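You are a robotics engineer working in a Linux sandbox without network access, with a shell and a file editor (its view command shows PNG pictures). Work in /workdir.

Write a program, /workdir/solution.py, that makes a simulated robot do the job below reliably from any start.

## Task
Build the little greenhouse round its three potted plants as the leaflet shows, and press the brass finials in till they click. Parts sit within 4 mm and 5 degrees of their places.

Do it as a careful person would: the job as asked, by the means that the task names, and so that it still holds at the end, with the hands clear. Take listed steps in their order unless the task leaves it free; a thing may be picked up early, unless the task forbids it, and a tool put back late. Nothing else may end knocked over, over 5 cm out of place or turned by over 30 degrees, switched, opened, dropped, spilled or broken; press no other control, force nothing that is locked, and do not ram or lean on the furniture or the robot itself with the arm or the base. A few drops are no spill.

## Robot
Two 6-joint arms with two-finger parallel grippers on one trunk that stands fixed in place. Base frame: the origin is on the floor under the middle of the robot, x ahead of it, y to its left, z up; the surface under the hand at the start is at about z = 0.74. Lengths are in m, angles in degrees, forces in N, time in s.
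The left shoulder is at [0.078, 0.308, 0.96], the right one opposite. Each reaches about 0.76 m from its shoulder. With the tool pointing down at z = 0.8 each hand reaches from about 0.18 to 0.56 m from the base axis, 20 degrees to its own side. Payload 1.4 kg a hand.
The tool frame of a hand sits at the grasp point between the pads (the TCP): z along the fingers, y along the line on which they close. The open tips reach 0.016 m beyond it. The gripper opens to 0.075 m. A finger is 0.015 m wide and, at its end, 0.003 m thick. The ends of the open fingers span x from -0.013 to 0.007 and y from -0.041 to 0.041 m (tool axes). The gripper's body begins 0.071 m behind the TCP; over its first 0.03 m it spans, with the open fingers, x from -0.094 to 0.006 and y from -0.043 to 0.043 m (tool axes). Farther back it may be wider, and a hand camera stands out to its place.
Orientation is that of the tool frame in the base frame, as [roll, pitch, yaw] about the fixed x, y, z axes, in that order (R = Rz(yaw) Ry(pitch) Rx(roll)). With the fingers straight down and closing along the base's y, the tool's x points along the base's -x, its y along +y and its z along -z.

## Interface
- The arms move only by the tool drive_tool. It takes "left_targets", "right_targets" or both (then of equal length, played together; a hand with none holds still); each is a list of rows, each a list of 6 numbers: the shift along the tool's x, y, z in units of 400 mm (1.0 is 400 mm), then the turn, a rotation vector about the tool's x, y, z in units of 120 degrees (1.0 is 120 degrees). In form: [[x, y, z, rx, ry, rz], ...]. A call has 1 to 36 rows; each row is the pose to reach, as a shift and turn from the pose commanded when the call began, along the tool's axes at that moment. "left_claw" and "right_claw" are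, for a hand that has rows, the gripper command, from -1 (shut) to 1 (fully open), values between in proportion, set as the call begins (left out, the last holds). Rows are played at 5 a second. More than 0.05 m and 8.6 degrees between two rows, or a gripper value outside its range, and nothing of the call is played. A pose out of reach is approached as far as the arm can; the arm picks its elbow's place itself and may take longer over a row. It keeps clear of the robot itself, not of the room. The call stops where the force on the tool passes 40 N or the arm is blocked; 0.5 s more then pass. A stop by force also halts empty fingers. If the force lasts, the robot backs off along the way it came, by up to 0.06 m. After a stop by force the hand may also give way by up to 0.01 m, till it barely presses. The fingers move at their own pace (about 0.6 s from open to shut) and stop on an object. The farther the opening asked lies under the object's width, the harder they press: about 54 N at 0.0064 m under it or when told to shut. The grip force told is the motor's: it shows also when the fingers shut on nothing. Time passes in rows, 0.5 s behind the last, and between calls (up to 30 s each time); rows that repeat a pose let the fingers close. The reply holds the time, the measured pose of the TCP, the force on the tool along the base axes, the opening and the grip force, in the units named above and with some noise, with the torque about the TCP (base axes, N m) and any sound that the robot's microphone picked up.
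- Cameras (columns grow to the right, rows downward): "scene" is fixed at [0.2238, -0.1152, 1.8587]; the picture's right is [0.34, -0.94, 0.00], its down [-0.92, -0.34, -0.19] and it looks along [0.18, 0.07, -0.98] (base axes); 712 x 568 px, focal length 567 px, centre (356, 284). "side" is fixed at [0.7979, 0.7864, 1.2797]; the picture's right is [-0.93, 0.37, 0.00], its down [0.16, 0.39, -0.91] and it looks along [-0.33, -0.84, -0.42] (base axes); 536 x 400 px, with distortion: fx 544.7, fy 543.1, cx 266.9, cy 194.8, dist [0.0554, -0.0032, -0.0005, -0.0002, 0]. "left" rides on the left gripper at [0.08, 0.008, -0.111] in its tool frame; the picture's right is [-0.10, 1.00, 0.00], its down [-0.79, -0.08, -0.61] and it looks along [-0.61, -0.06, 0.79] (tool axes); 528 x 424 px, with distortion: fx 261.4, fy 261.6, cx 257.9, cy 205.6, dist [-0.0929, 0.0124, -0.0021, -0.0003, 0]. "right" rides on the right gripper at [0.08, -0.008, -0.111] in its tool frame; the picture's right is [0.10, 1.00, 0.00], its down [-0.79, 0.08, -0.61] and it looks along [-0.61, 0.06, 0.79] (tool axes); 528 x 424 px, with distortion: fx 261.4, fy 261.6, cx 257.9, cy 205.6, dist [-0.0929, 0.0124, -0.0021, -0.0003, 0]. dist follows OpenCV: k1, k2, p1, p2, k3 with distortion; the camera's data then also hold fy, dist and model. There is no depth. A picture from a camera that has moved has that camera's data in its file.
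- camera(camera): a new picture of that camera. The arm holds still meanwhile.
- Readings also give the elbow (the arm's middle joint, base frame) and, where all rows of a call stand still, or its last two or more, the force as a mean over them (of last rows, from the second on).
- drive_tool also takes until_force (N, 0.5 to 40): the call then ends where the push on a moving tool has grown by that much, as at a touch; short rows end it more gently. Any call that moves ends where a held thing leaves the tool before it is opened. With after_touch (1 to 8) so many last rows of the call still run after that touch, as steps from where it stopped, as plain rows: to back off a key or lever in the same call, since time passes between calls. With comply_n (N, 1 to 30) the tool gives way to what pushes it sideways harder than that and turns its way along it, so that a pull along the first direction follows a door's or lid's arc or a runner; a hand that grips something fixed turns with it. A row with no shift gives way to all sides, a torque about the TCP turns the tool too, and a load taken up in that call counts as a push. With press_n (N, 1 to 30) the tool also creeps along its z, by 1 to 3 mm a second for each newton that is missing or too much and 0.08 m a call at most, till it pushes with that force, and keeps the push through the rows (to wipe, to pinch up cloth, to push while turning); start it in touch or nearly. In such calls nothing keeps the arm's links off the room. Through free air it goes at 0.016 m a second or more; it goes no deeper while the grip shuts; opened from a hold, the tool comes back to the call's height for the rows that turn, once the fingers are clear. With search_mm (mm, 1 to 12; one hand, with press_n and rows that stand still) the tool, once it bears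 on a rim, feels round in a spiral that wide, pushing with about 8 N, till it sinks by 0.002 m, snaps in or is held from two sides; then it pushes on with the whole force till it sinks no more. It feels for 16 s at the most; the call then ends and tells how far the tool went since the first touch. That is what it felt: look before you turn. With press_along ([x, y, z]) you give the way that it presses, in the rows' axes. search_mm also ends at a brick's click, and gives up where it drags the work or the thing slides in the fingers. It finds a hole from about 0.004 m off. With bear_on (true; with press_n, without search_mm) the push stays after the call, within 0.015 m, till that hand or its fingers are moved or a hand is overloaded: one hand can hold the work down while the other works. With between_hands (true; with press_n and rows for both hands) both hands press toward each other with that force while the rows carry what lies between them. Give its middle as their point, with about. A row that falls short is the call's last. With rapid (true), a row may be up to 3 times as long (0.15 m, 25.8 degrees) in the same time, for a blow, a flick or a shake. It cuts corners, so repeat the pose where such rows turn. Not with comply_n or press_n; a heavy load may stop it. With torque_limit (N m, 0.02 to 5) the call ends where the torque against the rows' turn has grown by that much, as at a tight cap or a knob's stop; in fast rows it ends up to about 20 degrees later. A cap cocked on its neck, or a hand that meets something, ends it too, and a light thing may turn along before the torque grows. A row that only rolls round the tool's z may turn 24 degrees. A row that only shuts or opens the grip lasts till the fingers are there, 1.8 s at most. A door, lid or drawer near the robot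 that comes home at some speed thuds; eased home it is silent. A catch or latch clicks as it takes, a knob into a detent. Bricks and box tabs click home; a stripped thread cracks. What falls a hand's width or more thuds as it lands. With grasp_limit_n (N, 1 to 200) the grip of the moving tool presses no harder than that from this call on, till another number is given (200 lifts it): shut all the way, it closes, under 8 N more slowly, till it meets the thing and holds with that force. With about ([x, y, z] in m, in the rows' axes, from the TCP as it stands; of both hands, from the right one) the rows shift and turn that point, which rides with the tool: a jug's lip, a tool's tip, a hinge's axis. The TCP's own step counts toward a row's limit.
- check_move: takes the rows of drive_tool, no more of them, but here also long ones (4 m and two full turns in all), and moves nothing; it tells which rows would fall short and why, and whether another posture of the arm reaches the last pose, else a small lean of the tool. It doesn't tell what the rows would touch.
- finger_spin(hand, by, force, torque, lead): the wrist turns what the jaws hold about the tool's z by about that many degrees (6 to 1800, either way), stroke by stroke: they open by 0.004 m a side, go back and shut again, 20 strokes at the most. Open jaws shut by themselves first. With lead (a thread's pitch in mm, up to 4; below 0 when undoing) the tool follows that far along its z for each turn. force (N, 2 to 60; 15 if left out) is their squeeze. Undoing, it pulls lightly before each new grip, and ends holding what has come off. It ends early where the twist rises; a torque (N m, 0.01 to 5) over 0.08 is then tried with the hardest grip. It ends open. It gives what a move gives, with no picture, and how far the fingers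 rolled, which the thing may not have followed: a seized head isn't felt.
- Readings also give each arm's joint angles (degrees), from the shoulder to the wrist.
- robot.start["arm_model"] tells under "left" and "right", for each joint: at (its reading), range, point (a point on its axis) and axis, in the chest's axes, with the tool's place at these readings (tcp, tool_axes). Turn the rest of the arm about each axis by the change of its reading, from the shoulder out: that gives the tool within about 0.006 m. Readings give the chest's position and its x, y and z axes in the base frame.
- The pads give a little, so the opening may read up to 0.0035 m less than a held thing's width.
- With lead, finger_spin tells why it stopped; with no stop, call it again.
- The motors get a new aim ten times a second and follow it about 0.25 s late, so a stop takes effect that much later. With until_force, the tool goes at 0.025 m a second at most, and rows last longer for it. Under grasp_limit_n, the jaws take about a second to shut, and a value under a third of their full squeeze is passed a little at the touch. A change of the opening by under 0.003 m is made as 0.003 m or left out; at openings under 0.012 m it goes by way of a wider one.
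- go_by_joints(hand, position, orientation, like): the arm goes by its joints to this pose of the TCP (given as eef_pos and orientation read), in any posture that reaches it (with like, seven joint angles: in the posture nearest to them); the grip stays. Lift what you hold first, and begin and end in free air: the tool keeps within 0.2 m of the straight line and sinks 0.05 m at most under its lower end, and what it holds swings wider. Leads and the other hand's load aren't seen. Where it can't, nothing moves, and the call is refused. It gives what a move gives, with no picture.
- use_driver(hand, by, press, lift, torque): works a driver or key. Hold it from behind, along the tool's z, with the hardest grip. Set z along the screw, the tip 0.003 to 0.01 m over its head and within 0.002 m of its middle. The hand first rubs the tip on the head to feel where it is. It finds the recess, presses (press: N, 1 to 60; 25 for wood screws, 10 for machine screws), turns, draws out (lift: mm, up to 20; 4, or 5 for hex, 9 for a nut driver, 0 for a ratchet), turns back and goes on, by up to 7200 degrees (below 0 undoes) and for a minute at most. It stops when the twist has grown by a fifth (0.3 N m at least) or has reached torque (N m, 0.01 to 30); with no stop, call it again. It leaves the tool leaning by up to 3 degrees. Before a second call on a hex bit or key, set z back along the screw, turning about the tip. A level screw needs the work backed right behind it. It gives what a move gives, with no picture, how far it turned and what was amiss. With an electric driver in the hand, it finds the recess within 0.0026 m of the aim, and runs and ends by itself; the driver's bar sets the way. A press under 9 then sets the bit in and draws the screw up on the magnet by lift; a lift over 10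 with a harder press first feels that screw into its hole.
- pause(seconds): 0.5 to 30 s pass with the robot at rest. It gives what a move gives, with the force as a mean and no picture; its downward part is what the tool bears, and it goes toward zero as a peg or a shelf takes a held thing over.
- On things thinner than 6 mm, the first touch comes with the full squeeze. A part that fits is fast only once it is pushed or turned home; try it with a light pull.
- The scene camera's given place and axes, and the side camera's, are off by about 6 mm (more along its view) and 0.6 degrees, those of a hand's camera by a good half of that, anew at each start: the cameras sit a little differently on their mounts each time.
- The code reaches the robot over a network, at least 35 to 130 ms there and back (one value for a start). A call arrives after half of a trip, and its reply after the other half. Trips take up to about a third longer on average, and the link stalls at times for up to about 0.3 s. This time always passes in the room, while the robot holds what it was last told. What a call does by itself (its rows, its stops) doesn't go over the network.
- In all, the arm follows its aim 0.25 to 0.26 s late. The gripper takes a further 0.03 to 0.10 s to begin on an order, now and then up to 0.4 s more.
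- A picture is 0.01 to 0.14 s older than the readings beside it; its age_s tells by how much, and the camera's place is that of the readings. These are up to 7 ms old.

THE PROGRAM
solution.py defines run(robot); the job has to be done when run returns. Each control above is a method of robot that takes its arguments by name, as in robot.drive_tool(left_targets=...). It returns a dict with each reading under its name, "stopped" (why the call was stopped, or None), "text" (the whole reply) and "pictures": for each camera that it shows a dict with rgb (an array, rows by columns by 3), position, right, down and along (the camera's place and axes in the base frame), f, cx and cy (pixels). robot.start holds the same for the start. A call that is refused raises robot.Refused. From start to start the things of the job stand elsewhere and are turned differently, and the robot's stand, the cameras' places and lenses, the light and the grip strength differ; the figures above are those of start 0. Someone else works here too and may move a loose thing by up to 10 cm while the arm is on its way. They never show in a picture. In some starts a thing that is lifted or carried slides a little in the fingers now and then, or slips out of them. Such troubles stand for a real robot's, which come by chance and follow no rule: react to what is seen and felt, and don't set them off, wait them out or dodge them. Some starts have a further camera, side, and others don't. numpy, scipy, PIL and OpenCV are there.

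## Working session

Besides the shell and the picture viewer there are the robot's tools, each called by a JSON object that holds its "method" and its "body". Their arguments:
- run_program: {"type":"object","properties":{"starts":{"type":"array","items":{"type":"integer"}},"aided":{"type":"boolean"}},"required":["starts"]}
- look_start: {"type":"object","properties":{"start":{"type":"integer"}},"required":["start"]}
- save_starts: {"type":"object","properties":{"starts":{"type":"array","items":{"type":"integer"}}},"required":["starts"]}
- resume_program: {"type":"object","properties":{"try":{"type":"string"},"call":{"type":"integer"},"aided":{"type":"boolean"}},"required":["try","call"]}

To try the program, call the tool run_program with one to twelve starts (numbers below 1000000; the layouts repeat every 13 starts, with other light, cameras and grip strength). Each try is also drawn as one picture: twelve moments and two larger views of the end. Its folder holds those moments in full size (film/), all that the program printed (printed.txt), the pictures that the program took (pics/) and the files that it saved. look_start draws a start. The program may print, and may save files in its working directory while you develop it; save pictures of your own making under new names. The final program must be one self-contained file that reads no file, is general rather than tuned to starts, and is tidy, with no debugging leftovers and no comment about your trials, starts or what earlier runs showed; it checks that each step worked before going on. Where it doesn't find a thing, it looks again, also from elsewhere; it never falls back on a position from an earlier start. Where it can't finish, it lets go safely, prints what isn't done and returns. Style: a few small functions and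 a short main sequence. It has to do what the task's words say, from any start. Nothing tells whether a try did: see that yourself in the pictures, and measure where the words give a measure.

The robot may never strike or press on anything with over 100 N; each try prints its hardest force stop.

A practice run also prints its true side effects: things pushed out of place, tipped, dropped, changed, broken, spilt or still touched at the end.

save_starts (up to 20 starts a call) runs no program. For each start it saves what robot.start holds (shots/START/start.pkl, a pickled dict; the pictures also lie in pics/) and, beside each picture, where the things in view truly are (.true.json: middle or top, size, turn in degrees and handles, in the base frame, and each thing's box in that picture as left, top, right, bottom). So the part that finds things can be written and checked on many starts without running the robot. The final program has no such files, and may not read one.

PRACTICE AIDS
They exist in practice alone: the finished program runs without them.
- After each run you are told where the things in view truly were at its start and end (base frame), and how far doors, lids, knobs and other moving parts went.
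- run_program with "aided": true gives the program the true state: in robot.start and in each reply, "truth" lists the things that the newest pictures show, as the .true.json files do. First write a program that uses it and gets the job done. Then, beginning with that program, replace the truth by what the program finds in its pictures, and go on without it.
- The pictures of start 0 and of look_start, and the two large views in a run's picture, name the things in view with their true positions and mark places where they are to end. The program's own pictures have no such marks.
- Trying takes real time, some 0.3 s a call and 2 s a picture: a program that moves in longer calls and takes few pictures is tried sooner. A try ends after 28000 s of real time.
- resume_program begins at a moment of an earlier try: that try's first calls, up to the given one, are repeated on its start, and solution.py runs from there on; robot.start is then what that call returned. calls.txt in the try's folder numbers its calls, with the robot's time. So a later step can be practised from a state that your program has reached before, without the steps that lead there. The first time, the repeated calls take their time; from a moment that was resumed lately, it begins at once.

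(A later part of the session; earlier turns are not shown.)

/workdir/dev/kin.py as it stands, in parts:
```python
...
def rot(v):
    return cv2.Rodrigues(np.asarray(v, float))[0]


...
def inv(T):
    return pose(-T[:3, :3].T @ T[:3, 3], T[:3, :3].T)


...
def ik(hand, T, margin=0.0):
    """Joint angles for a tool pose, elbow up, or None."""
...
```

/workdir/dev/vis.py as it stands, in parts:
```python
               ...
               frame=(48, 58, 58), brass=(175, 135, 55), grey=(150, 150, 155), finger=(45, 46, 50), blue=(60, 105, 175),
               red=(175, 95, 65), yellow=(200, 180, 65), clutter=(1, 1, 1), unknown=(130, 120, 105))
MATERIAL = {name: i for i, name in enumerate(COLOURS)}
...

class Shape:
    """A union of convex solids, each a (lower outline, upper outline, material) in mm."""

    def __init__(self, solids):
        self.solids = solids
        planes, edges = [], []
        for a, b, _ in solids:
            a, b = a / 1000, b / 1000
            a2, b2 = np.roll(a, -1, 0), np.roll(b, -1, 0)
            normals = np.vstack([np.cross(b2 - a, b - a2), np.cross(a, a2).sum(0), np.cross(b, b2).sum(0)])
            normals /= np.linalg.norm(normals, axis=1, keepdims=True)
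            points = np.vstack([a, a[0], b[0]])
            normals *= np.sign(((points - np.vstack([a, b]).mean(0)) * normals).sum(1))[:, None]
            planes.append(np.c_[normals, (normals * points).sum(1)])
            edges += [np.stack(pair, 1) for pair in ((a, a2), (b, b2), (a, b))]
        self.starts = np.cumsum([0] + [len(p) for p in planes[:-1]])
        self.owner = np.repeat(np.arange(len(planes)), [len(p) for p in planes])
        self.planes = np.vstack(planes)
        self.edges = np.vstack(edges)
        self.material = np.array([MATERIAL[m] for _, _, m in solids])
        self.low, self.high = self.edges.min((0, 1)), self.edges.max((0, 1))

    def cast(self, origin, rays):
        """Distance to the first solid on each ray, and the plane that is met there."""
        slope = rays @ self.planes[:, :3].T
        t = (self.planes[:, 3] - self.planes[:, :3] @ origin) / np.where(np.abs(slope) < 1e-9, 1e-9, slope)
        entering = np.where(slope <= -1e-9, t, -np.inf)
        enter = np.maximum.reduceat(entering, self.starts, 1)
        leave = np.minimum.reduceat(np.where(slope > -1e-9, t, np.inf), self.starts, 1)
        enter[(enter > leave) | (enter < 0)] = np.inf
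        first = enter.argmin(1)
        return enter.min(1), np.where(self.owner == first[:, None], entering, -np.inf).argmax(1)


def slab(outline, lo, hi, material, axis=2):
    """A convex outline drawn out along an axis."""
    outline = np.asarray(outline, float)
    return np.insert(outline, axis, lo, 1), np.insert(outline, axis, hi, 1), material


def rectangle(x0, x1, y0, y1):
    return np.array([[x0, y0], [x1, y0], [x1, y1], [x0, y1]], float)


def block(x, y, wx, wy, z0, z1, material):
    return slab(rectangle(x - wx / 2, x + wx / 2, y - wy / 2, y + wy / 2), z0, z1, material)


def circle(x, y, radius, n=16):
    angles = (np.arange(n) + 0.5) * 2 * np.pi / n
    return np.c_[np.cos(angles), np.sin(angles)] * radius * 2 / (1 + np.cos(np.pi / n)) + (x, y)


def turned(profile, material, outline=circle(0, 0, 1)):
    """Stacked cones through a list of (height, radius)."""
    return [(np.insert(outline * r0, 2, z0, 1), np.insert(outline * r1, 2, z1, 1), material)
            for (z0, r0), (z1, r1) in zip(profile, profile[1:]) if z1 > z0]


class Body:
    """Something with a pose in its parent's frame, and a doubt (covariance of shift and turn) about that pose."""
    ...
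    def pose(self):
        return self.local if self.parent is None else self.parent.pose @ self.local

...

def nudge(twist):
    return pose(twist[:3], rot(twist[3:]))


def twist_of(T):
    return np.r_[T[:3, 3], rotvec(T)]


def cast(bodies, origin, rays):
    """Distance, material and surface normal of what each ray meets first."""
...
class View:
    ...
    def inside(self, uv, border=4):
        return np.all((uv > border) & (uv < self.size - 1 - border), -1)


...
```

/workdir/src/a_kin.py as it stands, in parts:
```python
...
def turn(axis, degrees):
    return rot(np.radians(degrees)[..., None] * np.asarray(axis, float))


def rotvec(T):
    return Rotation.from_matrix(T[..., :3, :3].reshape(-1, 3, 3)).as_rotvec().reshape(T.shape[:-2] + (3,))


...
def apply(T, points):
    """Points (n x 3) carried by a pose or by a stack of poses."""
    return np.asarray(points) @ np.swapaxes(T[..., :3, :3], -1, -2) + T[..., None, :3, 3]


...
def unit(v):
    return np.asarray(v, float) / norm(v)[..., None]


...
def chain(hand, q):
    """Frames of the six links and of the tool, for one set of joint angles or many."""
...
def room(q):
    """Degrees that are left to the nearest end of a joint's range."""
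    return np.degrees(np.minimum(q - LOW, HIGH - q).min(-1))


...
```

View /workdir/v/a.png

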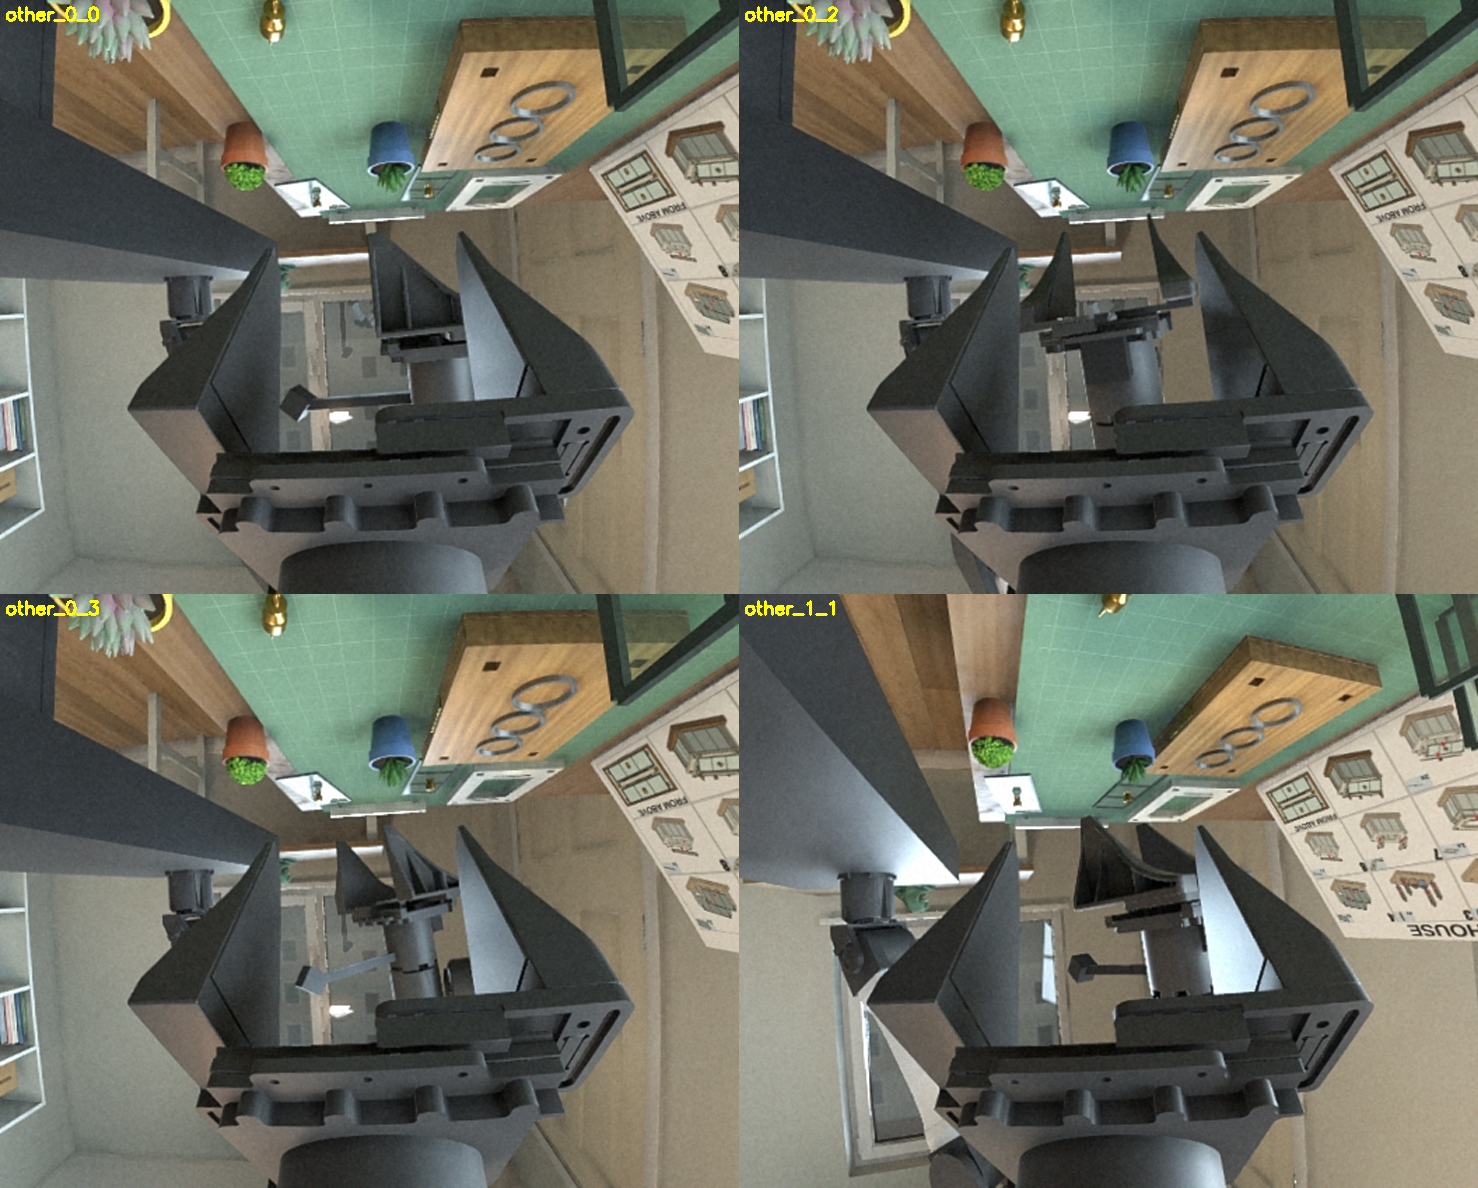

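```bash
cd /workdir; python - <<'EOF'
s=open('dev/vis.py').read()
s=s.replace('''def nudge(twist):
    return pose(twist[:3], rot(twist[3:]))


def twist_of(T):
    return np.r_[T[:3, 3], rotvec(T)]


''','')
a=s.index('class Shape:');b=s.index('def slab(')
s=s[:a]+'''class Shape:
    """A union of convex solids, each a (lower outline, upper outline, material) in mm. Glass is felt but not seen."""

    def __init__(self, solids):
        planes, edges = [], []
        for a, b, material in solids:
            a, b = a / 1000, b / 1000
            a2, b2 = np.roll(a, -1, 0), np.roll(b, -1, 0)
            normals = unit(np.vstack([np.cross(b2 - a, b - a2), np.cross(a, a2).sum(0), np.cross(b, b2).sum(0)]))
            points = np.vstack([a, a[0], b[0]])
            normals *= np.sign(((points - np.vstack([a, b]).mean(0)) * normals).sum(1))[:, None]
            planes.append(np.c_[normals, (normals * points).sum(1)])
            edges += [np.stack(pair, 1) for pair in ((a, a2), (b, b2), (a, b)) if material != "glass"]
        self.starts = np.cumsum([0] + [len(p) for p in planes[:-1]])
        self.owner = np.repeat(np.arange(len(planes)), [len(p) for p in planes])
        self.planes, self.edges = np.vstack(planes), np.vstack(edges)
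        self.material = np.array([MATERIAL[m] for _, _, m in solids])
        self.corners = np.vstack([np.vstack(solid[:2]) for solid in solids]) / 1000
        self.low, self.high = self.corners.min(0), self.corners.max(0)
        self.middle = (self.low + self.high) / 2

    def cast(self, origin, rays):
        """Distance to the first solid on each ray, and the plane that is met there."""
        slope = rays @ self.planes[:, :3].T
        t = (self.planes[:, 3] - self.planes[:, :3] @ origin) / np.where(np.abs(slope) < 1e-9, 1e-9, slope)
        entering = np.where(slope <= -1e-9, t, -np.inf)
        enter = np.maximum.reduceat(entering, self.starts, 1)
        leave = np.minimum.reduceat(np.where(slope > -1e-9, t, np.inf), self.starts, 1)
        enter[(enter > leave) | (enter < 0) | (self.material == MATERIAL["glass"])] = np.inf
        first = enter.argmin(1)
        return enter.min(1), np.where(self.owner == first[:, None], entering, -np.inf).argmax(1)

    def distance(self, points):
        """How far points lie outside the shape, at least; negative inside."""
        heights = self.planes[:, :3].astype(np.float32) @ points.T.astype(np.float32) - self.planes[:, 3:].astype(np.float32)
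        return np.min([part.max(0) for part in np.split(heights, self.starts[1:])], 0)


'''+s[b:]
s=s.replace('clutter=(1, 1, 1), unknown','clutter=(1, 1, 1), glass=(1, 1, 1), unknown')
open('src/b_vis.py','w').write('\n'+s)
EOF
cat > src/c_shapes.py <<'EOF'


# ---------------------------------------------------------------- the kit: measures in mm, about the middle of the base on the mat

SQUARE, ROUND = rectangle(-1, 1, -1, 1), circle(0, 0, 1, 24)
BOTH = (-1, 1)
CORNERS = [(46 * a, 80 * b) for a in BOTH for b in BOTH]
MAT_TOP, TABLE_DEPTH, ROOF_PITCH = 0.749, 0.009, 31.8


def mat_shape():
    outline = rectangle(-215, 145, -400, 400)
    racks = [block(10, 365, 220, 34, 0, 17, "wood"), block(-162.5, 365, 81, 30, 0, 9, "wood")]
    racks += [block(x + 4.95 * s, 225, 6, 70, 0, 16, "wood") for x in (110, 58, 6, -46) for s in BOTH]
    racks += [block(x + 6.35 * s, 225, 6, 80, 0, 10, "wood") for x in (-105, -165) for s in BOTH]
    return Shape([slab(outline, -0.1, 0, "mat"), slab(outline, -9, -0.1, "wood")] + racks)


def base_shape():
    holes = [block(x, y, 9, 9, 21, 21.05, "hole") for x, y in CORNERS]
    rings = [slab(circle(0, y, radius, 24), low, high, material) for y in (-48, 0, 48)
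             for radius, low, high, material in ((21.6, 21, 22.6, "grey"), (16.5, 22.6, 22.65, "wood"))]
    return Shape([block(0, 0, 132, 200, 0, 21, "wood")] + holes + rings)


def pot_shape(colour):
    return Shape(turned([(0, 15), (38, 21.2)], colour, ROUND) + [slab(ROUND * 18.7, 38, 38.05, "hole")]
                 + turned([(38, 15), (50, 18), (59, 9)], "clutter", circle(0, 0, 1, 8)))


def post_shape():
    quarters = [block(5.35 * a, 5.35 * b, 7.3, 7.3, 16, 115.7, "white") for a in BOTH for b in BOTH]
    tenons = [(0, 3.2), (2, 4.6), (16, 4.6)], [(115.7, 4.6), (130, 4.6), (132, 3.2)]
    return Shape(quarters + [block(0, 0, 9.2, 9.2, 16, 115.7, "hole")] + [s for t in tenons for s in turned(t, "white", SQUARE)])


def pane_shape(width, mullions):
    sides = [block(0, s * (width - 6.4) / 2, 2.6, 6.4, 0, 99, "frame") for s in BOTH]
    rails = [block(0, 0, 2.6, width - 12.8, z, z + 4, "frame") for z in (0, 95)]
    return Shape(sides + rails + [block(0, y, 2.6, 2, 4, 95, "frame") for y in mullions] + [block(0, 0, 2.4, width, 0, 99, "glass")])


def eaves_shape():
    bars = [block(46 * s, 0, 24, 184, 0, 12, "white") for s in BOTH] + [block(0, 73.5 * s, 68, 37, 0, 12, "white") for s in BOTH]
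    holes = [block(x, y, 10, 10, -0.05, 12.05, "hole") for x, y in CORNERS]
    return Shape(bars + holes + [block(0, 66 * s, 51, 6.2, 12, 12.05, "hole") for s in BOTH])


def gable_shape():
    solids = [block(0, 0, 6, 48, 0, 10, "white"), block(0, 0, 6, 13.6, 10, 44, "white"), slab(circle(0, 27, 7.5), -3.05, 3.05, "frame", 0)]
    for s in BOTH:
        solids += [slab([(6.8 * s, 10), (61.5 * s, 10), (61.5 * s, 19.7), (6.8 * s, 53.6)], -3, 3, "white", 0),
                   block(0, 64.75 * s, 6, 6.5, 10, 24.6, "white")]
    return Shape(solids)


def ridge_shape():
    ends = [block(0, 77.5 * s, 12, 15, 0, 4, "white") for s in BOTH] + [block(0, 76 * s, 4.6, 4.6, 18, 18.05, "hole") for s in BOTH]
    return Shape([block(0, 0, 12, 170, 4, 18, "white"), block(0, 0, 12, 124, 0, 4, "white")] + ends)


def finial_shape():
    return Shape(turned([(0, 1.5), (1, 1.9), (8, 1.9), (8, 5.4), (9.5, 5.4), (11, 3), (15, 6), (23, 6), (27, 1.9), (34, 0.6)], "brass"))


def roof_shape():
    frame = [block(0, 78 * s, 58, 4, 0, 2.8, "frame") for s in BOTH] + [block(27 * s, 0, 4, 152, 0, 2.8, "frame") for s in BOTH]
    frame += [block(0, 26 * s, 50, 2, 0, 2.8, "frame") for s in BOTH]
    return Shape(frame + turned([(2.8, 4), (9, 4), (9, 6.1), (18, 6.1)], "brass") + [block(0, 0, 58, 160, 0, 2.6, "glass")])


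def surroundings():
    """The table, the leaning leaflet and the things beside the mat, as far as the arms have to keep off them."""
    leaflet = slab([(155, -9), (450, -9), (450, 260), (330, 260)], -400, 340, "clutter", 1)
    neighbours = [slab(rectangle(-20, 500, 425, 900), -9, 45, "glass"), slab(rectangle(-20, 500, 530, 900), -9, 215, "glass")]
    return Shape([slab(rectangle(-260, 500, -408, 1200), -45, -9, "table"), leaflet] + neighbours)


TRUNK = Shape([slab(rectangle(-120, 158, -435, 435), 770, 868, "clutter"), block(0, 0, 150, 150, 0, 1700, "clutter")]
              + [slab(circle(60, 300 * s, 55, 8), 860, 1000, "clutter") for s in BOTH])


class Kind:
    """A sort of part: its shape, the turns that leave it as it is, and its pinches (point, closing axis, width, cost)."""

    def __init__(self, shape, turns, pinches, spacing=9):
        self.shape, self.turns = shape, pose(R=turn(Z, np.arange(turns) * 360 / turns))
        self.round = turns > 4
        self.pinches = pinches
        steps = [np.linspace(a, b, int((b - a) * 1000 / spacing) + 2) for a, b in zip(shape.low, shape.high)]
        grid = np.array(list(itertools.product(*steps)))
        self.points = np.vstack([grid[shape.distance(grid) < 0.0005], shape.corners[::max(1, len(shape.corners) // 40)]])


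def pane_kind(width, mullions):
    top = [((0, y, 90), X, 3, abs(y) / 60) for y in np.linspace(20 - width / 2, width / 2 - 20, 2 * (width // 45) + 1)]
    sides = [((0, s * (width / 2 - 9), z), X, 3, 1.2) for s in BOTH for z in (55, 75, 90)]
    return Kind(pane_shape(width, mullions), 2, top + sides, 14)


KINDS = {colour: Kind(pot_shape(colour), 24, [((0, 0, 32), Y, 41, 0)]) for colour in ("blue", "red", "yellow")}
KINDS.update(
    post=Kind(post_shape(), 4, [((0, 0, z), axis, 18, abs(z - 90) / 80) for z in (40, 60, 80, 95, 108) for axis in (X, Y)]),
    wide=pane_kind(150, (-25, 25)),
    narrow=pane_kind(82, (0,)),
    eaves=Kind(eaves_shape(), 2, [((46 * s, y, z), X, 24, abs(y) / 50) for s in BOTH for y in (-35, -18, 0, 18, 35) for z in (12, 18)]
               + [((x, 73.5 * s, z), Y, 37, 0.3 + abs(x) / 50) for s in BOTH for x in (-15, 0, 15) for z in (12, 18)], 12),
    gable=Kind(gable_shape(), 2, [((0, y, z), X, 6, abs(y) / 40) for y, z in
                                  ((0, 38), (14, 40), (-14, 40), (28, 32), (-28, 32), (45, 23), (-45, 23))]),
    ridge=Kind(ridge_shape(), 2, [((0, y, z), X, 12, abs(y) / 45) for y in (-70, -45, -25, 0, 25, 45, 70) for z in (12, 17)]),
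    finial=Kind(finial_shape(), 24, [((0, 0, 19), Y, 12, 0)]),
    roof=Kind(roof_shape(), 2, [((0, 0, 20), turn(Z, a) @ X, 12, 0) for a in range(0, 180, 15)], 14))


def roof_place(side):
    slope = turn(Y, side * ROOF_PITCH)
    return pose(mm(61.2 * side, 0, 143) - slope @ mm(29 * side, 0, 0), slope)


# The leaflet's steps in order: what goes where, and how far above its place a part comes free.
STEPS = [("red", pose(mm(0, 0, 21)), 4), ("blue", pose(mm(0, 48, 21)), 4), ("yellow", pose(mm(0, -48, 21)), 4)]
STEPS += [("post", pose(mm(x, y, 5)), 16) for x, y in CORNERS[::-1]]
STEPS += [("wide", pose(mm(46 * s, 0, 21)), 116) for s in (1, -1)]
STEPS += [("narrow", pose(mm(0, 80 * s, 21), turn(Z, 90)), 116) for s in BOTH]
STEPS += [("eaves", pose(mm(0, 0, 121)), 16)]
STEPS += [("gable", pose(mm(0, 66 * s, 123), turn(Z, 90)), 10) for s in BOTH]
STEPS += [("ridge", pose(mm(0, 0, 163)), 14)]
STEPS += [("finial", pose(mm(0, 76 * s, 173)), 8) for s in BOTH]
STEPS += [("roof", roof_place(s), 8) for s in (1, -1)]

RACKED = [("post", mm(x, 365, 1)) for x in (-80, -20, 40, 100)]
RACKED += [(kind, mm(x, 225, 0)) for kind, xs in (("wide", (110, 58)), ("narrow", (6, -46)), ("gable", (-105, -165))) for x in xs]
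LOOSE = ["blue", "red", "yellow", "eaves", "ridge", "roof", "roof", "finial", "finial"]

# ---------------------------------------------------------------- the hand and arm: what they hide and what they may touch

# Sections of a finger along the tool's z: its extent in x, and its inner and outer face beyond half the opening.
FINGER = np.array([[16, -5.3, 5.2, 0, 2.7], [6, -14.5, 5.2, -0.1, 4.2], [-6, -25.8, 5.2, 0.5, 6.5], [-18, -36.5, 5.2, 1.2, 9.8],
                   [-30, -48.5, 5.2, 2, 15.3], [-42, -67, 5.2, 2.7, 20.4], [-52, -86, 5.2, 3.3, 24.1], [-62, -90, 5.2, 3.5, 27]])
OPEN = 0.075


def finger_balls():
    rows = []
    for z, count in ((14.6, 3), (8, 4), (0, 4), (-8, 5), (-18, 5), (-29, 5), (-41, 5), (-53, 6)):
        low, high, inner, outer = (np.interp(-z, -FINGER[:, 0], column) for column in FINGER.T[1:])
        radius = (outer - inner) / 2
        rows += [(x, inner + radius, z, radius) for x in np.linspace(low + radius, high - radius, count)]
    return np.array(rows) / 1000


FINGER_BALLS = finger_balls()
PALM_BALLS = np.array([(x, y, -76, 14) for x in (-81, -56, -32, -7) for y in (-34, -11, 11, 34)]
                      + [(-44, 0, z, 34) for z in (-110, -140)] + [(x, 0, -121, 10) for x in (5, 25, 45, 65)] + [(86, 0, -119, 21)]) / 1000
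LINK_BALLS = {1: mm((0, 0, 130, 50), (0, 0, 200, 50), (0, 0, 264, 55)),
              2: mm((60, 0, 60, 48), (120, 0, 60, 42), (180, 0, 60, 42), (245, 0, 60, 45)),
              3: mm((40, 0, 45, 38), (74, 0, 50, 38), (74, 0, 0, 38))}


def hand_balls(opening):
    fingers = [(FINGER_BALLS + (0, opening / 2, 0, 0)) * (1, s, 1, 1) for s in BOTH]
    return np.vstack(fingers + [PALM_BALLS])


def carried(T, balls):
    centres = apply(T, balls[:, :3])
    return np.concatenate([centres, np.broadcast_to(balls[:, 3:], centres.shape[:-1] + (1,))], -1)


def link_balls(hand, q):
    frames = chain(hand, q)
    return np.concatenate([carried(frames[k], balls) for k, balls in LINK_BALLS.items()], -2)


def clearance(balls, bodies, enough=0.03):
    """For each set of balls (sets x balls x 4), the least distance to the bodies, up to what is enough."""
    flat = balls.reshape(-1, 4)
    gaps = np.full(len(flat), enough)
    reach = flat[:, 3] + enough
    for body in bodies:
        T, shape = body.pose, body.shape
        middle, half = apply(T, shape.middle)[0], np.abs(T[:3, :3]) @ (shape.high - shape.middle)
        near = np.flatnonzero(np.abs(flat[:, 2] - middle[2]) < half[2] + reach)
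        for axis in (1, 0):
            near = near[np.abs(flat[near, axis] - middle[axis]) < half[axis] + reach[near]]
        for some in np.array_split(near, len(near) // 20000 + 1) if len(near) else ():
            gaps[some] = np.minimum(gaps[some], shape.distance(apply(inv(T), flat[some, :3])) - flat[some, 3])
    return gaps.reshape(balls.shape[:-1]).min(-1)


def apart(balls, others):
    """Least distance between sets of balls and other balls (one set, or as many)."""
    a, b = balls[..., :3], others[..., :3]
    squares = (a * a).sum(-1)[..., None] + (b * b).sum(-1)[..., None, :] - 2 * a @ np.swapaxes(b, -1, -2)
    return (np.sqrt(np.maximum(squares, 0)) - balls[..., 3:] - others[..., None, :, 3]).min((-2, -1))
EOF
cat > dev/g1.py <<'EOF'
import time,sys
for f in ('a_kin','b_vis','c_shapes'): exec(open(f'/workdir/src/{f}.py').read())
np.set_printoptions(precision=1,suppress=True,linewidth=200)
def grips(kind):
    G=[];W=[];C=[]
    for p,c,w,cost in kind.pinches:
        c=np.array(c,float);z0=-Z if abs(c[2])<.5 else X
        for s in BOTH:
            R0=np.c_[np.cross(s*c,z0),s*c,z0]
            R=R0@turn(Y,np.arange(-105,106,7.5))
            G.append(pose(mm(*p),R));W+=[w/1000]*len(R);C+=[cost]*len(R)
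    G=np.vstack(G);W=np.array(W);C=np.array(C)
    ok=np.zeros(len(G),bool)
    for w in set(W): ok[W==w]=clearance(carried(G[W==w],hand_balls(w+0.008)),[Body('',kind.shape)])>0.001
    return G[ok],W[ok],C[ok]
def feas(hand,T,W,bodies,lifts,open_by=0.012):
    gap=np.full(len(T),.03);rm=np.full(len(T),99.)
    for l in lifts:
        Tl=pose(Z*l)@T;q=ik(hand,Tl);rm=np.minimum(rm,room(q))
    for l in lifts[:2]:
      for w in set(W):
        k=np.flatnonzero((rm>2)&(W==w)&(gap>0))
        if len(k):
            Tl=pose(Z*l)@T[k]
            gap[k]=np.minimum(gap[k],clearance(np.concatenate([carried(Tl,hand_balls(w+open_by)),link_balls(hand,ik(hand,Tl))[:,3:]],1),bodies))
    return (rm>2)&(gap>0.002),rm,gap
if __name__=='__main__':
  GR={n:grips(k) for n,k in KINDS.items()};print({n:(len(g[0]),len(KINDS[n].points)) for n,g in GR.items()})
  for K in [(.56,-.115),(.56,-.015),(.56,.035),(.51,-.115),(.51,.035),(.46,-.065),(.46,.035)]:
    kit=Body('mat',mat_shape(),None,pose((*K,MAT_TOP)));fixed=[kit,Body('base',base_shape(),kit),Body('room',surroundings(),kit),Body('trunk',TRUNK)]
    racked=[Body(n,KINDS[n].shape,kit,pose(p)) for n,p in RACKED];placed=[]
    print('KIT',K);t0=time.time()
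    for n,P,depth in STEPS:
        G,W,C=GR[n];kind=KINDS[n];out=f'  {n:7s}{str(P[:2,3]*1000):14s}'
        src=next((b for b in racked if b.name==n),None)
        if src: racked.remove(src)
        for h in HANDS:
            T=(kit.pose@P@kind.turns[:,None]@G).reshape(-1,4,4)
            ok,rm,gap=feas(h,T,np.tile(W,len(kind.turns)),fixed+racked+placed,(0,depth/2000,depth/1000+.012))
            tilt=np.degrees(np.arccos(-T[:,2,2]))
            out+=f' | {h[0]} place {ok.sum()//(1 if kind.round else len(kind.turns)):3d} tilt {tilt[ok].min() if ok.any() else 99:3.0f}'
            if src:
                ok2,_,_=feas(h,src.pose@G,W,fixed+racked+placed,(0,.02,.04));out+=f' pick {ok2.sum():3d} both {(ok.reshape(-1,len(G)).any(0)&ok2).sum():3d}'
        print(out);placed.append(Body(n,kind.shape,kit,P))
    print(time.time()-t0)
EOF
python dev/g1.py
```

```text
{'blue': (58, 143), 'red': (58, 143), 'yellow': (58, 143), 'post': (524, 280), 'wide': (504, 272), 'narrow': (400, 174), 'eaves': (848, 466), 'gable': (318, 142), 'ridge': (548, 282), 'finial': (28, 52), 'roof': (314, 122)}
KIT (0.56, -0.115)
  red    [0. 0.]        | l place  34 tilt  45 | r place 182 tilt   0
  blue   [ 0. 48.]      | l place   6 tilt  38 | r place  32 tilt   8
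  yellow [  0. -48.]    | l place   0 tilt  99 | r place 104 tilt nan
  post   [46. 80.]      | l place  15 tilt  45 pick 110 both  21 | r place  21 tilt  38 pick   0 both   0
  post   [ 46. -80.]    | l place   0 tilt  99 pick  84 both   0 | r place  26 tilt  23 pick   0 both   0
  post   [-46.  80.]    | l place  36 tilt  30 pick  28 both  25 | r place  71 tilt   0 pick   0 both   0
  post   [-46. -80.]    | l place   9 tilt  68 pick  22 both   4 | r place 141 tilt   0 pick   0 both   0
  wide   [46.  0.]      | l place   0 tilt  99 pick   0 both   0 | r place   0 tilt  99 pick   0 both   0
  wide   [-46.   0.]    | l place   2 tilt  60 pick   0 both   0 | r place  17 tilt  23 pick   0 both   0
  narrow [  0. -80.]    | l place   0 tilt  99 pick  90 both   0 | r place   6 tilt  23 pick   0 both   0
  narrow [ 0. 80.]      | l place   2 tilt  53 pick 163 both   2 | r place   4 tilt  38 pick   1 both   0
  eaves  [0. 0.]        | l place  73 tilt  38 | r place 219 tilt   0
  gable  [  0. -66.]    | l place  20 tilt  68 pick  92 both   0 | r place  54 tilt  15 pick  26 both  23
  gable  [ 0. 66.]      | l place  40 tilt  38 pick 104 both   9 | r place  48 tilt  23 pick  37 both  22
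  ridge  [0. 0.]        | l place  16 tilt  68 | r place  26 tilt  53
  finial [  0. -76.]    | l place  34 tilt  68 | r place  94 tilt  38
  finial [ 0. 76.]      | l place 100 tilt  52 | r place  70 tilt  45
  roof   [36.6  0. ]    | l place   2 tilt  59 | r place  21 tilt  36
  roof   [-36.6   0. ]  | l place  77 tilt  36 | r place 108 tilt  22
0.46846461296081543
KIT (0.56, -0.015)
  red    [0. 0.]        | l place  86 tilt  30 | r place 104 tilt  22
  blue   [ 0. 48.]      | l place  12 tilt  15 | r place   8 tilt  38
  yellow [  0. -48.]    | l place   2 tilt  45 | r place  48 tilt   8
  post   [46. 80.]      | l place  21 tilt  38 pick 108 both  37 | r place  13 tilt  53 pick   0 both   0
  post   [ 46. -80.]    | l place   9 tilt  60 pick  95 both   9 | r place  36 tilt  30 pick   0 both   0
  post   [-46.  80.]    | l place  68 tilt   0 pick  28 both  28 | r place  39 tilt  38 pick   0 both   0
  post   [-46. -80.]    | l place  26 tilt  38 pick  22 both  20 | r place 125 tilt   0 pick   0 both   0
  wide   [46.  0.]      | l place   0 tilt  99 pick   0 both   0 | r place   0 tilt  99 pick   0 both   0
  wide   [-46.   0.]    | l place   7 tilt  45 pick   0 both   0 | r place  11 tilt  45 pick   0 both   0
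  narrow [  0. -80.]    | l place   1 tilt  60 pick 104 both   1 | r place   4 tilt  38 pick   0 both   0
  narrow [ 0. 80.]      | l place   4 tilt  38 pick 195 both   4 | r place   1 tilt  60 pick   0 both   0
  eaves  [0. 0.]        | l place 137 tilt  15 | r place 162 tilt   8
  gable  [  0. -66.]    | l place  36 tilt  45 pick 111 both   3 | r place  49 tilt  23 pick   9 both   9
  gable  [ 0. 66.]      | l place  48 tilt  23 pick 133 both  22 | r place  39 tilt  45 pick  19 both  11
  ridge  [0. 0.]        | l place  26 tilt  60 | r place  28 tilt  53
  finial [  0. -76.]    | l place  64 tilt  53 | r place 110 tilt  38
  finial [ 0. 76.]      | l place 102 tilt  45 | r place  70 tilt  45
  roof   [36.6  0. ]    | l place  12 tilt  45 | r place  13 tilt  45
  roof   [-36.6   0. ]  | l place 113 tilt  16 | r place 108 tilt  22
0.4834306240081787
KIT (0.56, 0.035)
  red    [0. 0.]        | l place 118 tilt  15 | r place  68 tilt  30
  blue   [ 0. 48.]      | l place  16 tilt   8 | r place   2 tilt  45
  yellow [  0. -48.]    | l place   8 tilt  30 | r place  40 tilt  23
  post   [46. 80.]      | l place  24 tilt  30 pick  96 both  39 | r place   6 tilt  68 pick   0 both   0
  post   [ 46. -80.]    | l place  13 tilt  53 pick  85 both  22 | r place  35 tilt  38 pick   0 both   0
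  post   [-46.  80.]    | l place  77 tilt   0 pick  28 both  28 | r place  30 tilt  45 pick   0 both   0
  post   [-46. -80.]    | l place  31 tilt  30 pick  22 both  22 | r place 115 tilt   0 pick   0 both   0
  wide   [46.  0.]      | l place   0 tilt  99 pick   0 both   0 | r place   0 tilt  99 pick   0 both   0
  wide   [-46.   0.]    | l place  10 tilt  38 pick   0 both   0 | r place   8 tilt  53 pick   0 both   0
  narrow [  0. -80.]    | l place   2 tilt  53 pick  66 both   0 | r place   4 tilt  38 pick   0 both   0
  narrow [ 0. 80.]      | l place   5 tilt  30 pick 191 both   5 | r place   0 tilt  99 pick   0 both   0
  eaves  [0. 0.]        | l place 179 tilt   8 | r place 122 tilt  30
  gable  [  0. -66.]    | l place  41 tilt  38 pick 119 both  11 | r place  46 tilt  30 pick   3 both   3
  gable  [ 0. 66.]      | l place  50 tilt  23 pick 141 both  35 | r place  35 tilt  53 pick   9 both   5
  ridge  [0. 0.]        | l place  30 tilt  53 | r place  25 tilt  60
  finial [  0. -76.]    | l place  72 tilt  45 | r place  98 tilt  45
  finial [ 0. 76.]      | l place 106 tilt  37 | r place  62 tilt  52
  roof   [36.6  0. ]    | l place  17 tilt  42 | r place  10 tilt  49
  roof   [-36.6   0. ]  | l place 110 tilt  22 | r place 105 tilt  16
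0.4474833011627197
KIT (0.51, -0.115)
  red    [0. 0.]        | l place  58 tilt  37 | r place 306 tilt nan
  blue   [ 0. 48.]      | l place   6 tilt  38 | r place 104 tilt nan
  yellow [  0. -48.]    | l place   2 tilt  45 | r place 156 tilt nan
  post   [46. 80.]      | l place  21 tilt  38 pick 110 both  36 | r place  44 tilt  23 pick   2 both   1
  post   [ 46. -80.]    | l place   0 tilt  99 pick  99 both   0 | r place 106 tilt   0 pick   3 both   2
  post   [-46.  80.]    | l place  47 tilt  15 pick  74 both  42 | r place  77 tilt   0 pick   0 both   0
  post   [-46. -80.]    | l place  15 tilt  60 pick  28 both   9 | r place 151 tilt   0 pick   0 both   0
  wide   [46.  0.]      | l place   0 tilt  99 pick   0 both   0 | r place   2 tilt  60 pick   0 both   0
  wide   [-46.   0.]    | l place   7 tilt  45 pick  99 both   7 | r place  39 tilt   8 pick   1 both   0
  narrow [  0. -80.]    | l place   0 tilt  99 pick 156 both   0 | r place   9 tilt  15 pick   5 both   0
  narrow [ 0. 80.]      | l place   3 tilt  45 pick 179 both   3 | r place   5 tilt  30 pick   1 both   0
  eaves  [0. 0.]        | l place 122 tilt  30 | r place 334 tilt   0
  gable  [  0. -66.]    | l place  27 tilt  68 pick  86 both   0 | r place  59 tilt   8 pick  35 both  31
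  gable  [ 0. 66.]      | l place  45 tilt  30 pick 100 both  15 | r place  53 tilt  15 pick  44 both  28
  ridge  [0. 0.]        | l place  32 tilt  53 | r place  95 tilt   8
  finial [  0. -76.]    | l place  44 tilt  60 | r place 108 tilt   8
  finial [ 0. 76.]      | l place 106 tilt  37 | r place  76 tilt  30
  roof   [36.6  0. ]    | l place  11 tilt  49 | r place  33 tilt  23
  roof   [-36.6   0. ]  | l place  91 tilt  22 | r place 104 tilt  22
0.5948104858398438
KIT (0.51, 0.035)
  red    [0. 0.]        | l place 214 tilt nan | r place 124 tilt  22
  blue   [ 0. 48.]      | l place  66 tilt   0 | r place  14 tilt  30
  yellow [  0. -48.]    | l place  26 tilt  22 | r place  78 tilt nan
  post   [46. 80.]      | l place  47 tilt   8 pick  98 both  67 | r place  13 tilt  53 pick   0 both   0
  post   [ 46. -80.]    | l place  20 tilt  38 pick 107 both  39 | r place  88 tilt  15 pick   0 both   0
  post   [-46.  80.]    | l place  89 tilt   0 pick  59 both  59 | r place  41 tilt  38 pick   0 both   0
  post   [-46. -80.]    | l place  39 tilt  23 pick  26 both  26 | r place 118 tilt   0 pick   0 both   0
  wide   [46.  0.]      | l place   1 tilt  68 pick   0 both   0 | r place   1 tilt  68 pick   0 both   0
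  wide   [-46.   0.]    | l place  22 tilt  15 pick  52 both   1 | r place  17 tilt  30 pick   0 both   0
  narrow [  0. -80.]    | l place   3 tilt  45 pick 195 both   3 | r place   6 tilt  23 pick   0 both   0
  narrow [ 0. 80.]      | l place   8 tilt  15 pick 192 both  11 | r place   1 tilt  60 pick   0 both   0
  eaves  [0. 0.]        | l place 246 tilt   0 | r place 183 tilt  15
  gable  [  0. -66.]    | l place  46 tilt  30 pick 117 both  23 | r place  52 tilt  15 pick   9 both   9
  gable  [ 0. 66.]      | l place  56 tilt   8 pick 137 both  45 | r place  39 tilt  45 pick  16 both  11
  ridge  [0. 0.]        | l place  73 tilt  15 | r place  44 tilt  30
  finial [  0. -76.]    | l place  74 tilt  37 | r place 104 tilt  38
  finial [ 0. 76.]      | l place  98 tilt  30 | r place  62 tilt  45
  roof   [36.6  0. ]    | l place  27 tilt  30 | r place  20 tilt  37
  roof   [-36.6   0. ]  | l place 109 tilt  16 | r place 112 tilt  15
0.5874106884002686
KIT (0.46, -0.065)
  red    [0. 0.]        | l place 162 tilt   0 | r place 346 tilt nan
  blue   [ 0. 48.]      | l place  50 tilt   0 | r place  98 tilt nan
  yellow [  0. -48.]    | l place  18 tilt  30 | r place 150 tilt nan
  post   [46. 80.]      | l place  47 tilt  15 pick 108 both  69 | r place  43 tilt  23 pick   1 both   1
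  post   [ 46. -80.]    | l place  13 tilt  53 pick 109 both  16 | r place 133 tilt   0 pick   3 both   3
  post   [-46.  80.]    | l place  63 tilt   0 pick  96 both  77 | r place  68 tilt   0 pick   0 both   0
  post   [-46. -80.]    | l place  30 tilt  30 pick  52 both  25 | r place 151 tilt   0 pick   0 both   0
  wide   [46.  0.]      | l place   1 tilt  68 pick  98 both   1 | r place  17 tilt  30 pick   7 both   0
  wide   [-46.   0.]    | l place  18 tilt  23 pick 225 both  18 | r place  39 tilt   8 pick   2 both   0
  narrow [  0. -80.]    | l place   1 tilt  60 pick 195 both   1 | r place  10 tilt   8 pick   6 both   0
  narrow [ 0. 80.]      | l place   7 tilt  23 pick 193 both   7 | r place   6 tilt  23 pick   1 both   0
  eaves  [0. 0.]        | l place 210 tilt   8 | r place 356 tilt   0
  gable  [  0. -66.]    | l place  39 tilt  45 pick  92 both   6 | r place  61 tilt   0 pick  33 both  29
  gable  [ 0. 66.]      | l place  56 tilt  15 pick 112 both  28 | r place  56 tilt  15 pick  39 both  31
  ridge  [0. 0.]        | l place  56 tilt  30 | r place 116 tilt   0
  finial [  0. -76.]    | l place  64 tilt  45 | r place 112 tilt   0
  finial [ 0. 76.]      | l place 106 tilt  30 | r place  74 tilt  30
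  roof   [36.6  0. ]    | l place  27 tilt  35 | r place  42 tilt  21
  roof   [-36.6   0. ]  | l place 112 tilt  11 | r place 106 tilt  10
0.6509191989898682
KIT (0.46, 0.035)
  red    [0. 0.]        | l place 318 tilt nan | r place 230 tilt nan
  blue   [ 0. 48.]      | l place  72 tilt   0 | r place  28 tilt  23
  yellow [  0. -48.]    | l place  78 tilt   0 | r place 126 tilt nan
  post   [46. 80.]      | l place  71 tilt   0 pick  97 both  93 | r place  25 tilt  45 pick   0 both   0
  post   [ 46. -80.]    | l place  24 tilt  30 pick 107 both  47 | r place 106 tilt   0 pick   0 both   0
  post   [-46.  80.]    | l place  91 tilt   0 pick  87 both  86 | r place  50 tilt  23 pick   0 both   0
  post   [-46. -80.]    | l place  51 tilt   8 pick  50 both  41 | r place 113 tilt   0 pick   0 both   0
  wide   [46.  0.]      | l place   7 tilt  38 pick  43 both   0 | r place  10 tilt  45 pick   0 both   0
  wide   [-46.   0.]    | l place  30 tilt   8 pick 232 both  43 | r place  26 tilt  15 pick   0 both   0
  narrow [  0. -80.]    | l place   4 tilt  38 pick 202 both   5 | r place   8 tilt  15 pick   0 both   0
  narrow [ 0. 80.]      | l place  10 tilt   8 pick 191 both  15 | r place   2 tilt  53 pick   1 both   0
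  eaves  [0. 0.]        | l place 315 tilt   0 | r place 233 tilt   8
  gable  [  0. -66.]    | l place  52 tilt  15 pick 113 both  35 | r place  60 tilt   8 pick  15 both  14
  gable  [ 0. 66.]      | l place  62 tilt   0 pick 132 both  55 | r place  44 tilt  30 pick  21 both  17
  ridge  [0. 0.]        | l place  97 tilt   0 | r place  64 tilt  23
  finial [  0. -76.]    | l place  82 tilt  30 | r place 106 tilt  30
  finial [ 0. 76.]      | l place 112 tilt   0 | r place  64 tilt  38
  roof   [36.6  0. ]    | l place  38 tilt  23 | r place  31 tilt  30
  roof   [-36.6   0. ]  | l place 107 tilt  15 | r place 109 tilt  15
0.6360743045806885/workdir/dev/g1.py:40: RuntimeWarning: invalid value encountered in arccos
  tilt=np.degrees(np.arccos(-T[:,2,2]))
```

```bash
cd /workdir; cat > dev/g2.py <<'EOF'
exec(open('/workdir/dev/g1.py').read().split("if __name__")[0])
k=KINDS['wide'];k.pinches=[((0,y,z),X,3,0) for y in (-69,-60,-45,-30,-15,0,15,30,45,60,69) for z in (90,97,102)]+[((0,y,z),X,3,0) for y in (-69,69) for z in (30,50,70)]
G,W,C=grips(k);print(len(G))
def desc(T,G,i): 
    z=T[i,:3,2];return f"y{G[i,1,3]*1000:.0f} z{G[i,2,3]*1000:.0f} dir{np.round(z,2).tolist()} xz{T[i,2,0]:.1f}"
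for K in [(.56,-.115),(.56,-.065),(.56,-.015),(.56,.035),(.51,-.115),(.51,.035)]:
    kit=Body('mat',mat_shape(),None,pose((*K,MAT_TOP)));fixed=[kit,Body('base',base_shape(),kit),Body('room',surroundings(),kit),Body('trunk',TRUNK)]
    racked=[Body(n,KINDS[n].shape,kit,pose(p)) for n,p in RACKED[4:]];placed=[Body(n,KINDS[n].shape,kit,P) for n,P,d in STEPS[:7]]
    print('KIT',K)
    for src,others in((racked[1],[racked[0]]+racked[2:]),(racked[0],racked[2:])):
      for h in HANDS:
        shown=0
        for e in range(0,30,2):
            T=np.vstack([src.pose@G@pose(R=turn(X,s*e)) for s in BOTH]);G2=np.vstack([G,G])
            ok,rm,gap=feas(h,T,np.tile(W,2),fixed+others+placed,(0,.02,.03))
            if ok.any():
                idx=np.flatnonzero(ok);i=idx[np.argmin(np.abs(G2[idx,1,3]))]
                print('  pick',round(src.pose[0,3],3),h,'eps',e,ok.sum(),desc(T,G2,i));shown+=1
                if shown>3 or abs(G2[i,1,3])<.01 or h=='right':break
    P=STEPS[7][1]
    for h in HANDS:
        for up in (0,5,10,15,20,25,30,40,50):
            T=kit.pose@pose(Z*up/1000)@P@G
            ok,rm,gap=feas(h,T,W,fixed+racked[2:]+placed,(0,.01,.06,.125-up/1000))
            if ok.any():
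                i=np.argmax(np.where(ok,np.minimum(rm,gap*1000),-9));print('  place',h,'up',up,ok.sum(),desc(T,G,i),round(rm[i],1),round(gap[i]*1000,1))
                if min(rm[i],gap[i]*1000)>4.5:break
EOF
python dev/g2.py
```

```text
1532
KIT (0.56, -0.115)
  pick 0.618 left eps 0 2 y-30 z102 dir[0.0, -0.99, -0.13] xz-1.0
  pick 0.618 left eps 2 8 y0 z97 dir[0.03, -0.97, -0.26] xz-1.0
  pick 0.618 right eps 12 2 y30 z97 dir[0.21, 0.94, -0.25] xz-1.0
  pick 0.67 left eps 6 1 y-30 z102 dir[0.1, -0.99, -0.13] xz-1.0
  pick 0.67 left eps 8 1 y-30 z102 dir[0.14, -0.98, -0.13] xz-1.0
  pick 0.67 left eps 10 5 y-15 z97 dir[0.17, -0.95, -0.25] xz-1.0
  pick 0.67 left eps 12 11 y0 z97 dir[0.21, -0.94, -0.25] xz-1.0
  pick 0.67 right eps 22 1 y-60 z102 dir[0.37, 0.86, -0.35] xz-0.9
  place left up 10 3 y45 z102 dir[0.0, -0.99, -0.13] xz-1.0 6.5 4.5
KIT (0.56, -0.065)
  pick 0.618 left eps 2 1 y-30 z102 dir[0.03, -0.99, -0.13] xz-1.0
  pick 0.618 left eps 4 8 y-15 z97 dir[0.07, -0.96, -0.26] xz-1.0
  pick 0.618 left eps 6 33 y0 z90 dir[0.1, -0.92, -0.38] xz-0.9
  pick 0.618 right eps 20 1 y-69 z102 dir[0.34, 0.75, -0.57] xz-0.8
  pick 0.67 left eps 8 1 y-30 z102 dir[0.14, -0.98, -0.13] xz-1.0
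  pick 0.67 left eps 10 1 y-30 z102 dir[0.17, -0.98, -0.13] xz-1.0
  pick 0.67 left eps 12 7 y0 z97 dir[0.21, -0.94, -0.25] xz-1.0
  place left up 5 1 y30 z102 dir[0.0, -0.99, -0.13] xz-1.0 17.3 4.0
  place left up 10 5 y30 z102 dir[0.0, -0.99, -0.13] xz-1.0 17.3 5.5
  place right up 10 2 y-30 z97 dir[0.0, 0.99, -0.13] xz-1.0 3.1 4.0
  place right up 15 7 y15 z102 dir[0.0, 0.99, -0.13] xz-1.0 10.0 4.2
  place right up 20 8 y0 z102 dir[0.0, 0.99, -0.13] xz-1.0 8.9 8.9
KIT (0.56, -0.015)
  pick 0.618 left eps 6 6 y-30 z90 dir[0.1, -0.92, -0.38] xz-0.9
  pick 0.618 left eps 8 43 y0 z90 dir[0.14, -0.91, -0.38] xz-0.9
  pick 0.67 left eps 12 1 y-30 z102 dir[0.21, -0.97, -0.13] xz-1.0
  pick 0.67 left eps 14 5 y-15 z97 dir[0.24, -0.94, -0.25] xz-1.0
  pick 0.67 left eps 16 17 y0 z97 dir[0.28, -0.93, -0.25] xz-1.0
  place left up 5 1 y30 z102 dir[0.0, -0.99, -0.13] xz-1.0 13.0 4.0
  place left up 10 5 y30 z102 dir[0.0, -0.99, -0.13] xz-1.0 13.0 5.5
  place right up 5 1 y-30 z102 dir[0.0, 0.99, -0.13] xz-1.0 10.4 4.0
  place right up 10 5 y-30 z102 dir[0.0, 0.99, -0.13] xz-1.0 10.4 5.5
KIT (0.56, 0.035)
  pick 0.618 left eps 10 96 y-15 z90 dir[0.17, -0.85, -0.49] xz-0.9
  pick 0.618 left eps 12 422 y0 z90 dir[0.21, -0.9, -0.37] xz-0.9
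  pick 0.67 left eps 14 1 y-30 z102 dir[0.24, -0.96, -0.13] xz-1.0
  pick 0.67 left eps 16 2 y-30 z97 dir[0.28, -0.93, -0.25] xz-1.0
  pick 0.67 left eps 18 11 y-15 z97 dir[0.31, -0.92, -0.25] xz-1.0
  pick 0.67 left eps 20 42 y0 z90 dir[0.34, -0.87, -0.36] xz-0.9
  place left up 5 1 y30 z102 dir[0.0, -0.99, -0.13] xz-1.0 8.9 4.0
  place left up 10 5 y30 z102 dir[0.0, -0.99, -0.13] xz-1.0 8.9 5.5
  place right up 5 1 y-30 z102 dir[0.0, 0.99, -0.13] xz-1.0 14.7 4.0
  place right up 10 5 y-30 z102 dir[0.0, 0.99, -0.13] xz-1.0 14.7 5.5
KIT (0.51, -0.115)
  pick 0.568 left eps 0 696 y0 z90 dir[0.0, -0.26, -0.97] xz0.3
  pick 0.568 right eps 0 10 y30 z97 dir[0.0, 0.97, -0.26] xz-1.0
  pick 0.62 left eps 0 2 y-30 z102 dir[0.0, -0.99, -0.13] xz-1.0
  pick 0.62 left eps 2 7 y0 z97 dir[0.03, -0.97, -0.26] xz-1.0
  pick 0.62 right eps 0 16 y-30 z97 dir[0.0, 0.99, -0.13] xz-1.0
  place left up 0 5 y-15 z102 dir[0.0, -0.97, -0.26] xz-1.0 9.6 4.8
  place right up 0 12 y15 z102 dir[0.0, 0.92, -0.38] xz-0.9 15.6 9.6
KIT (0.51, 0.035)
  pick 0.568 left eps 0 358 y0 z90 dir[0.0, 0.0, -1.0] xz0.0
  pick 0.62 left eps 10 70 y-30 z90 dir[0.17, -0.91, -0.38] xz-0.9
  pick 0.62 left eps 12 336 y0 z90 dir[0.21, -0.9, -0.37] xz-0.9
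  place left up 0 21 y-15 z102 dir[0.0, -0.92, -0.38] xz-0.9 22.1 9.6
  place right up 0 14 y15 z102 dir[0.0, 0.92, -0.38] xz-0.9 12.6 9.6
```

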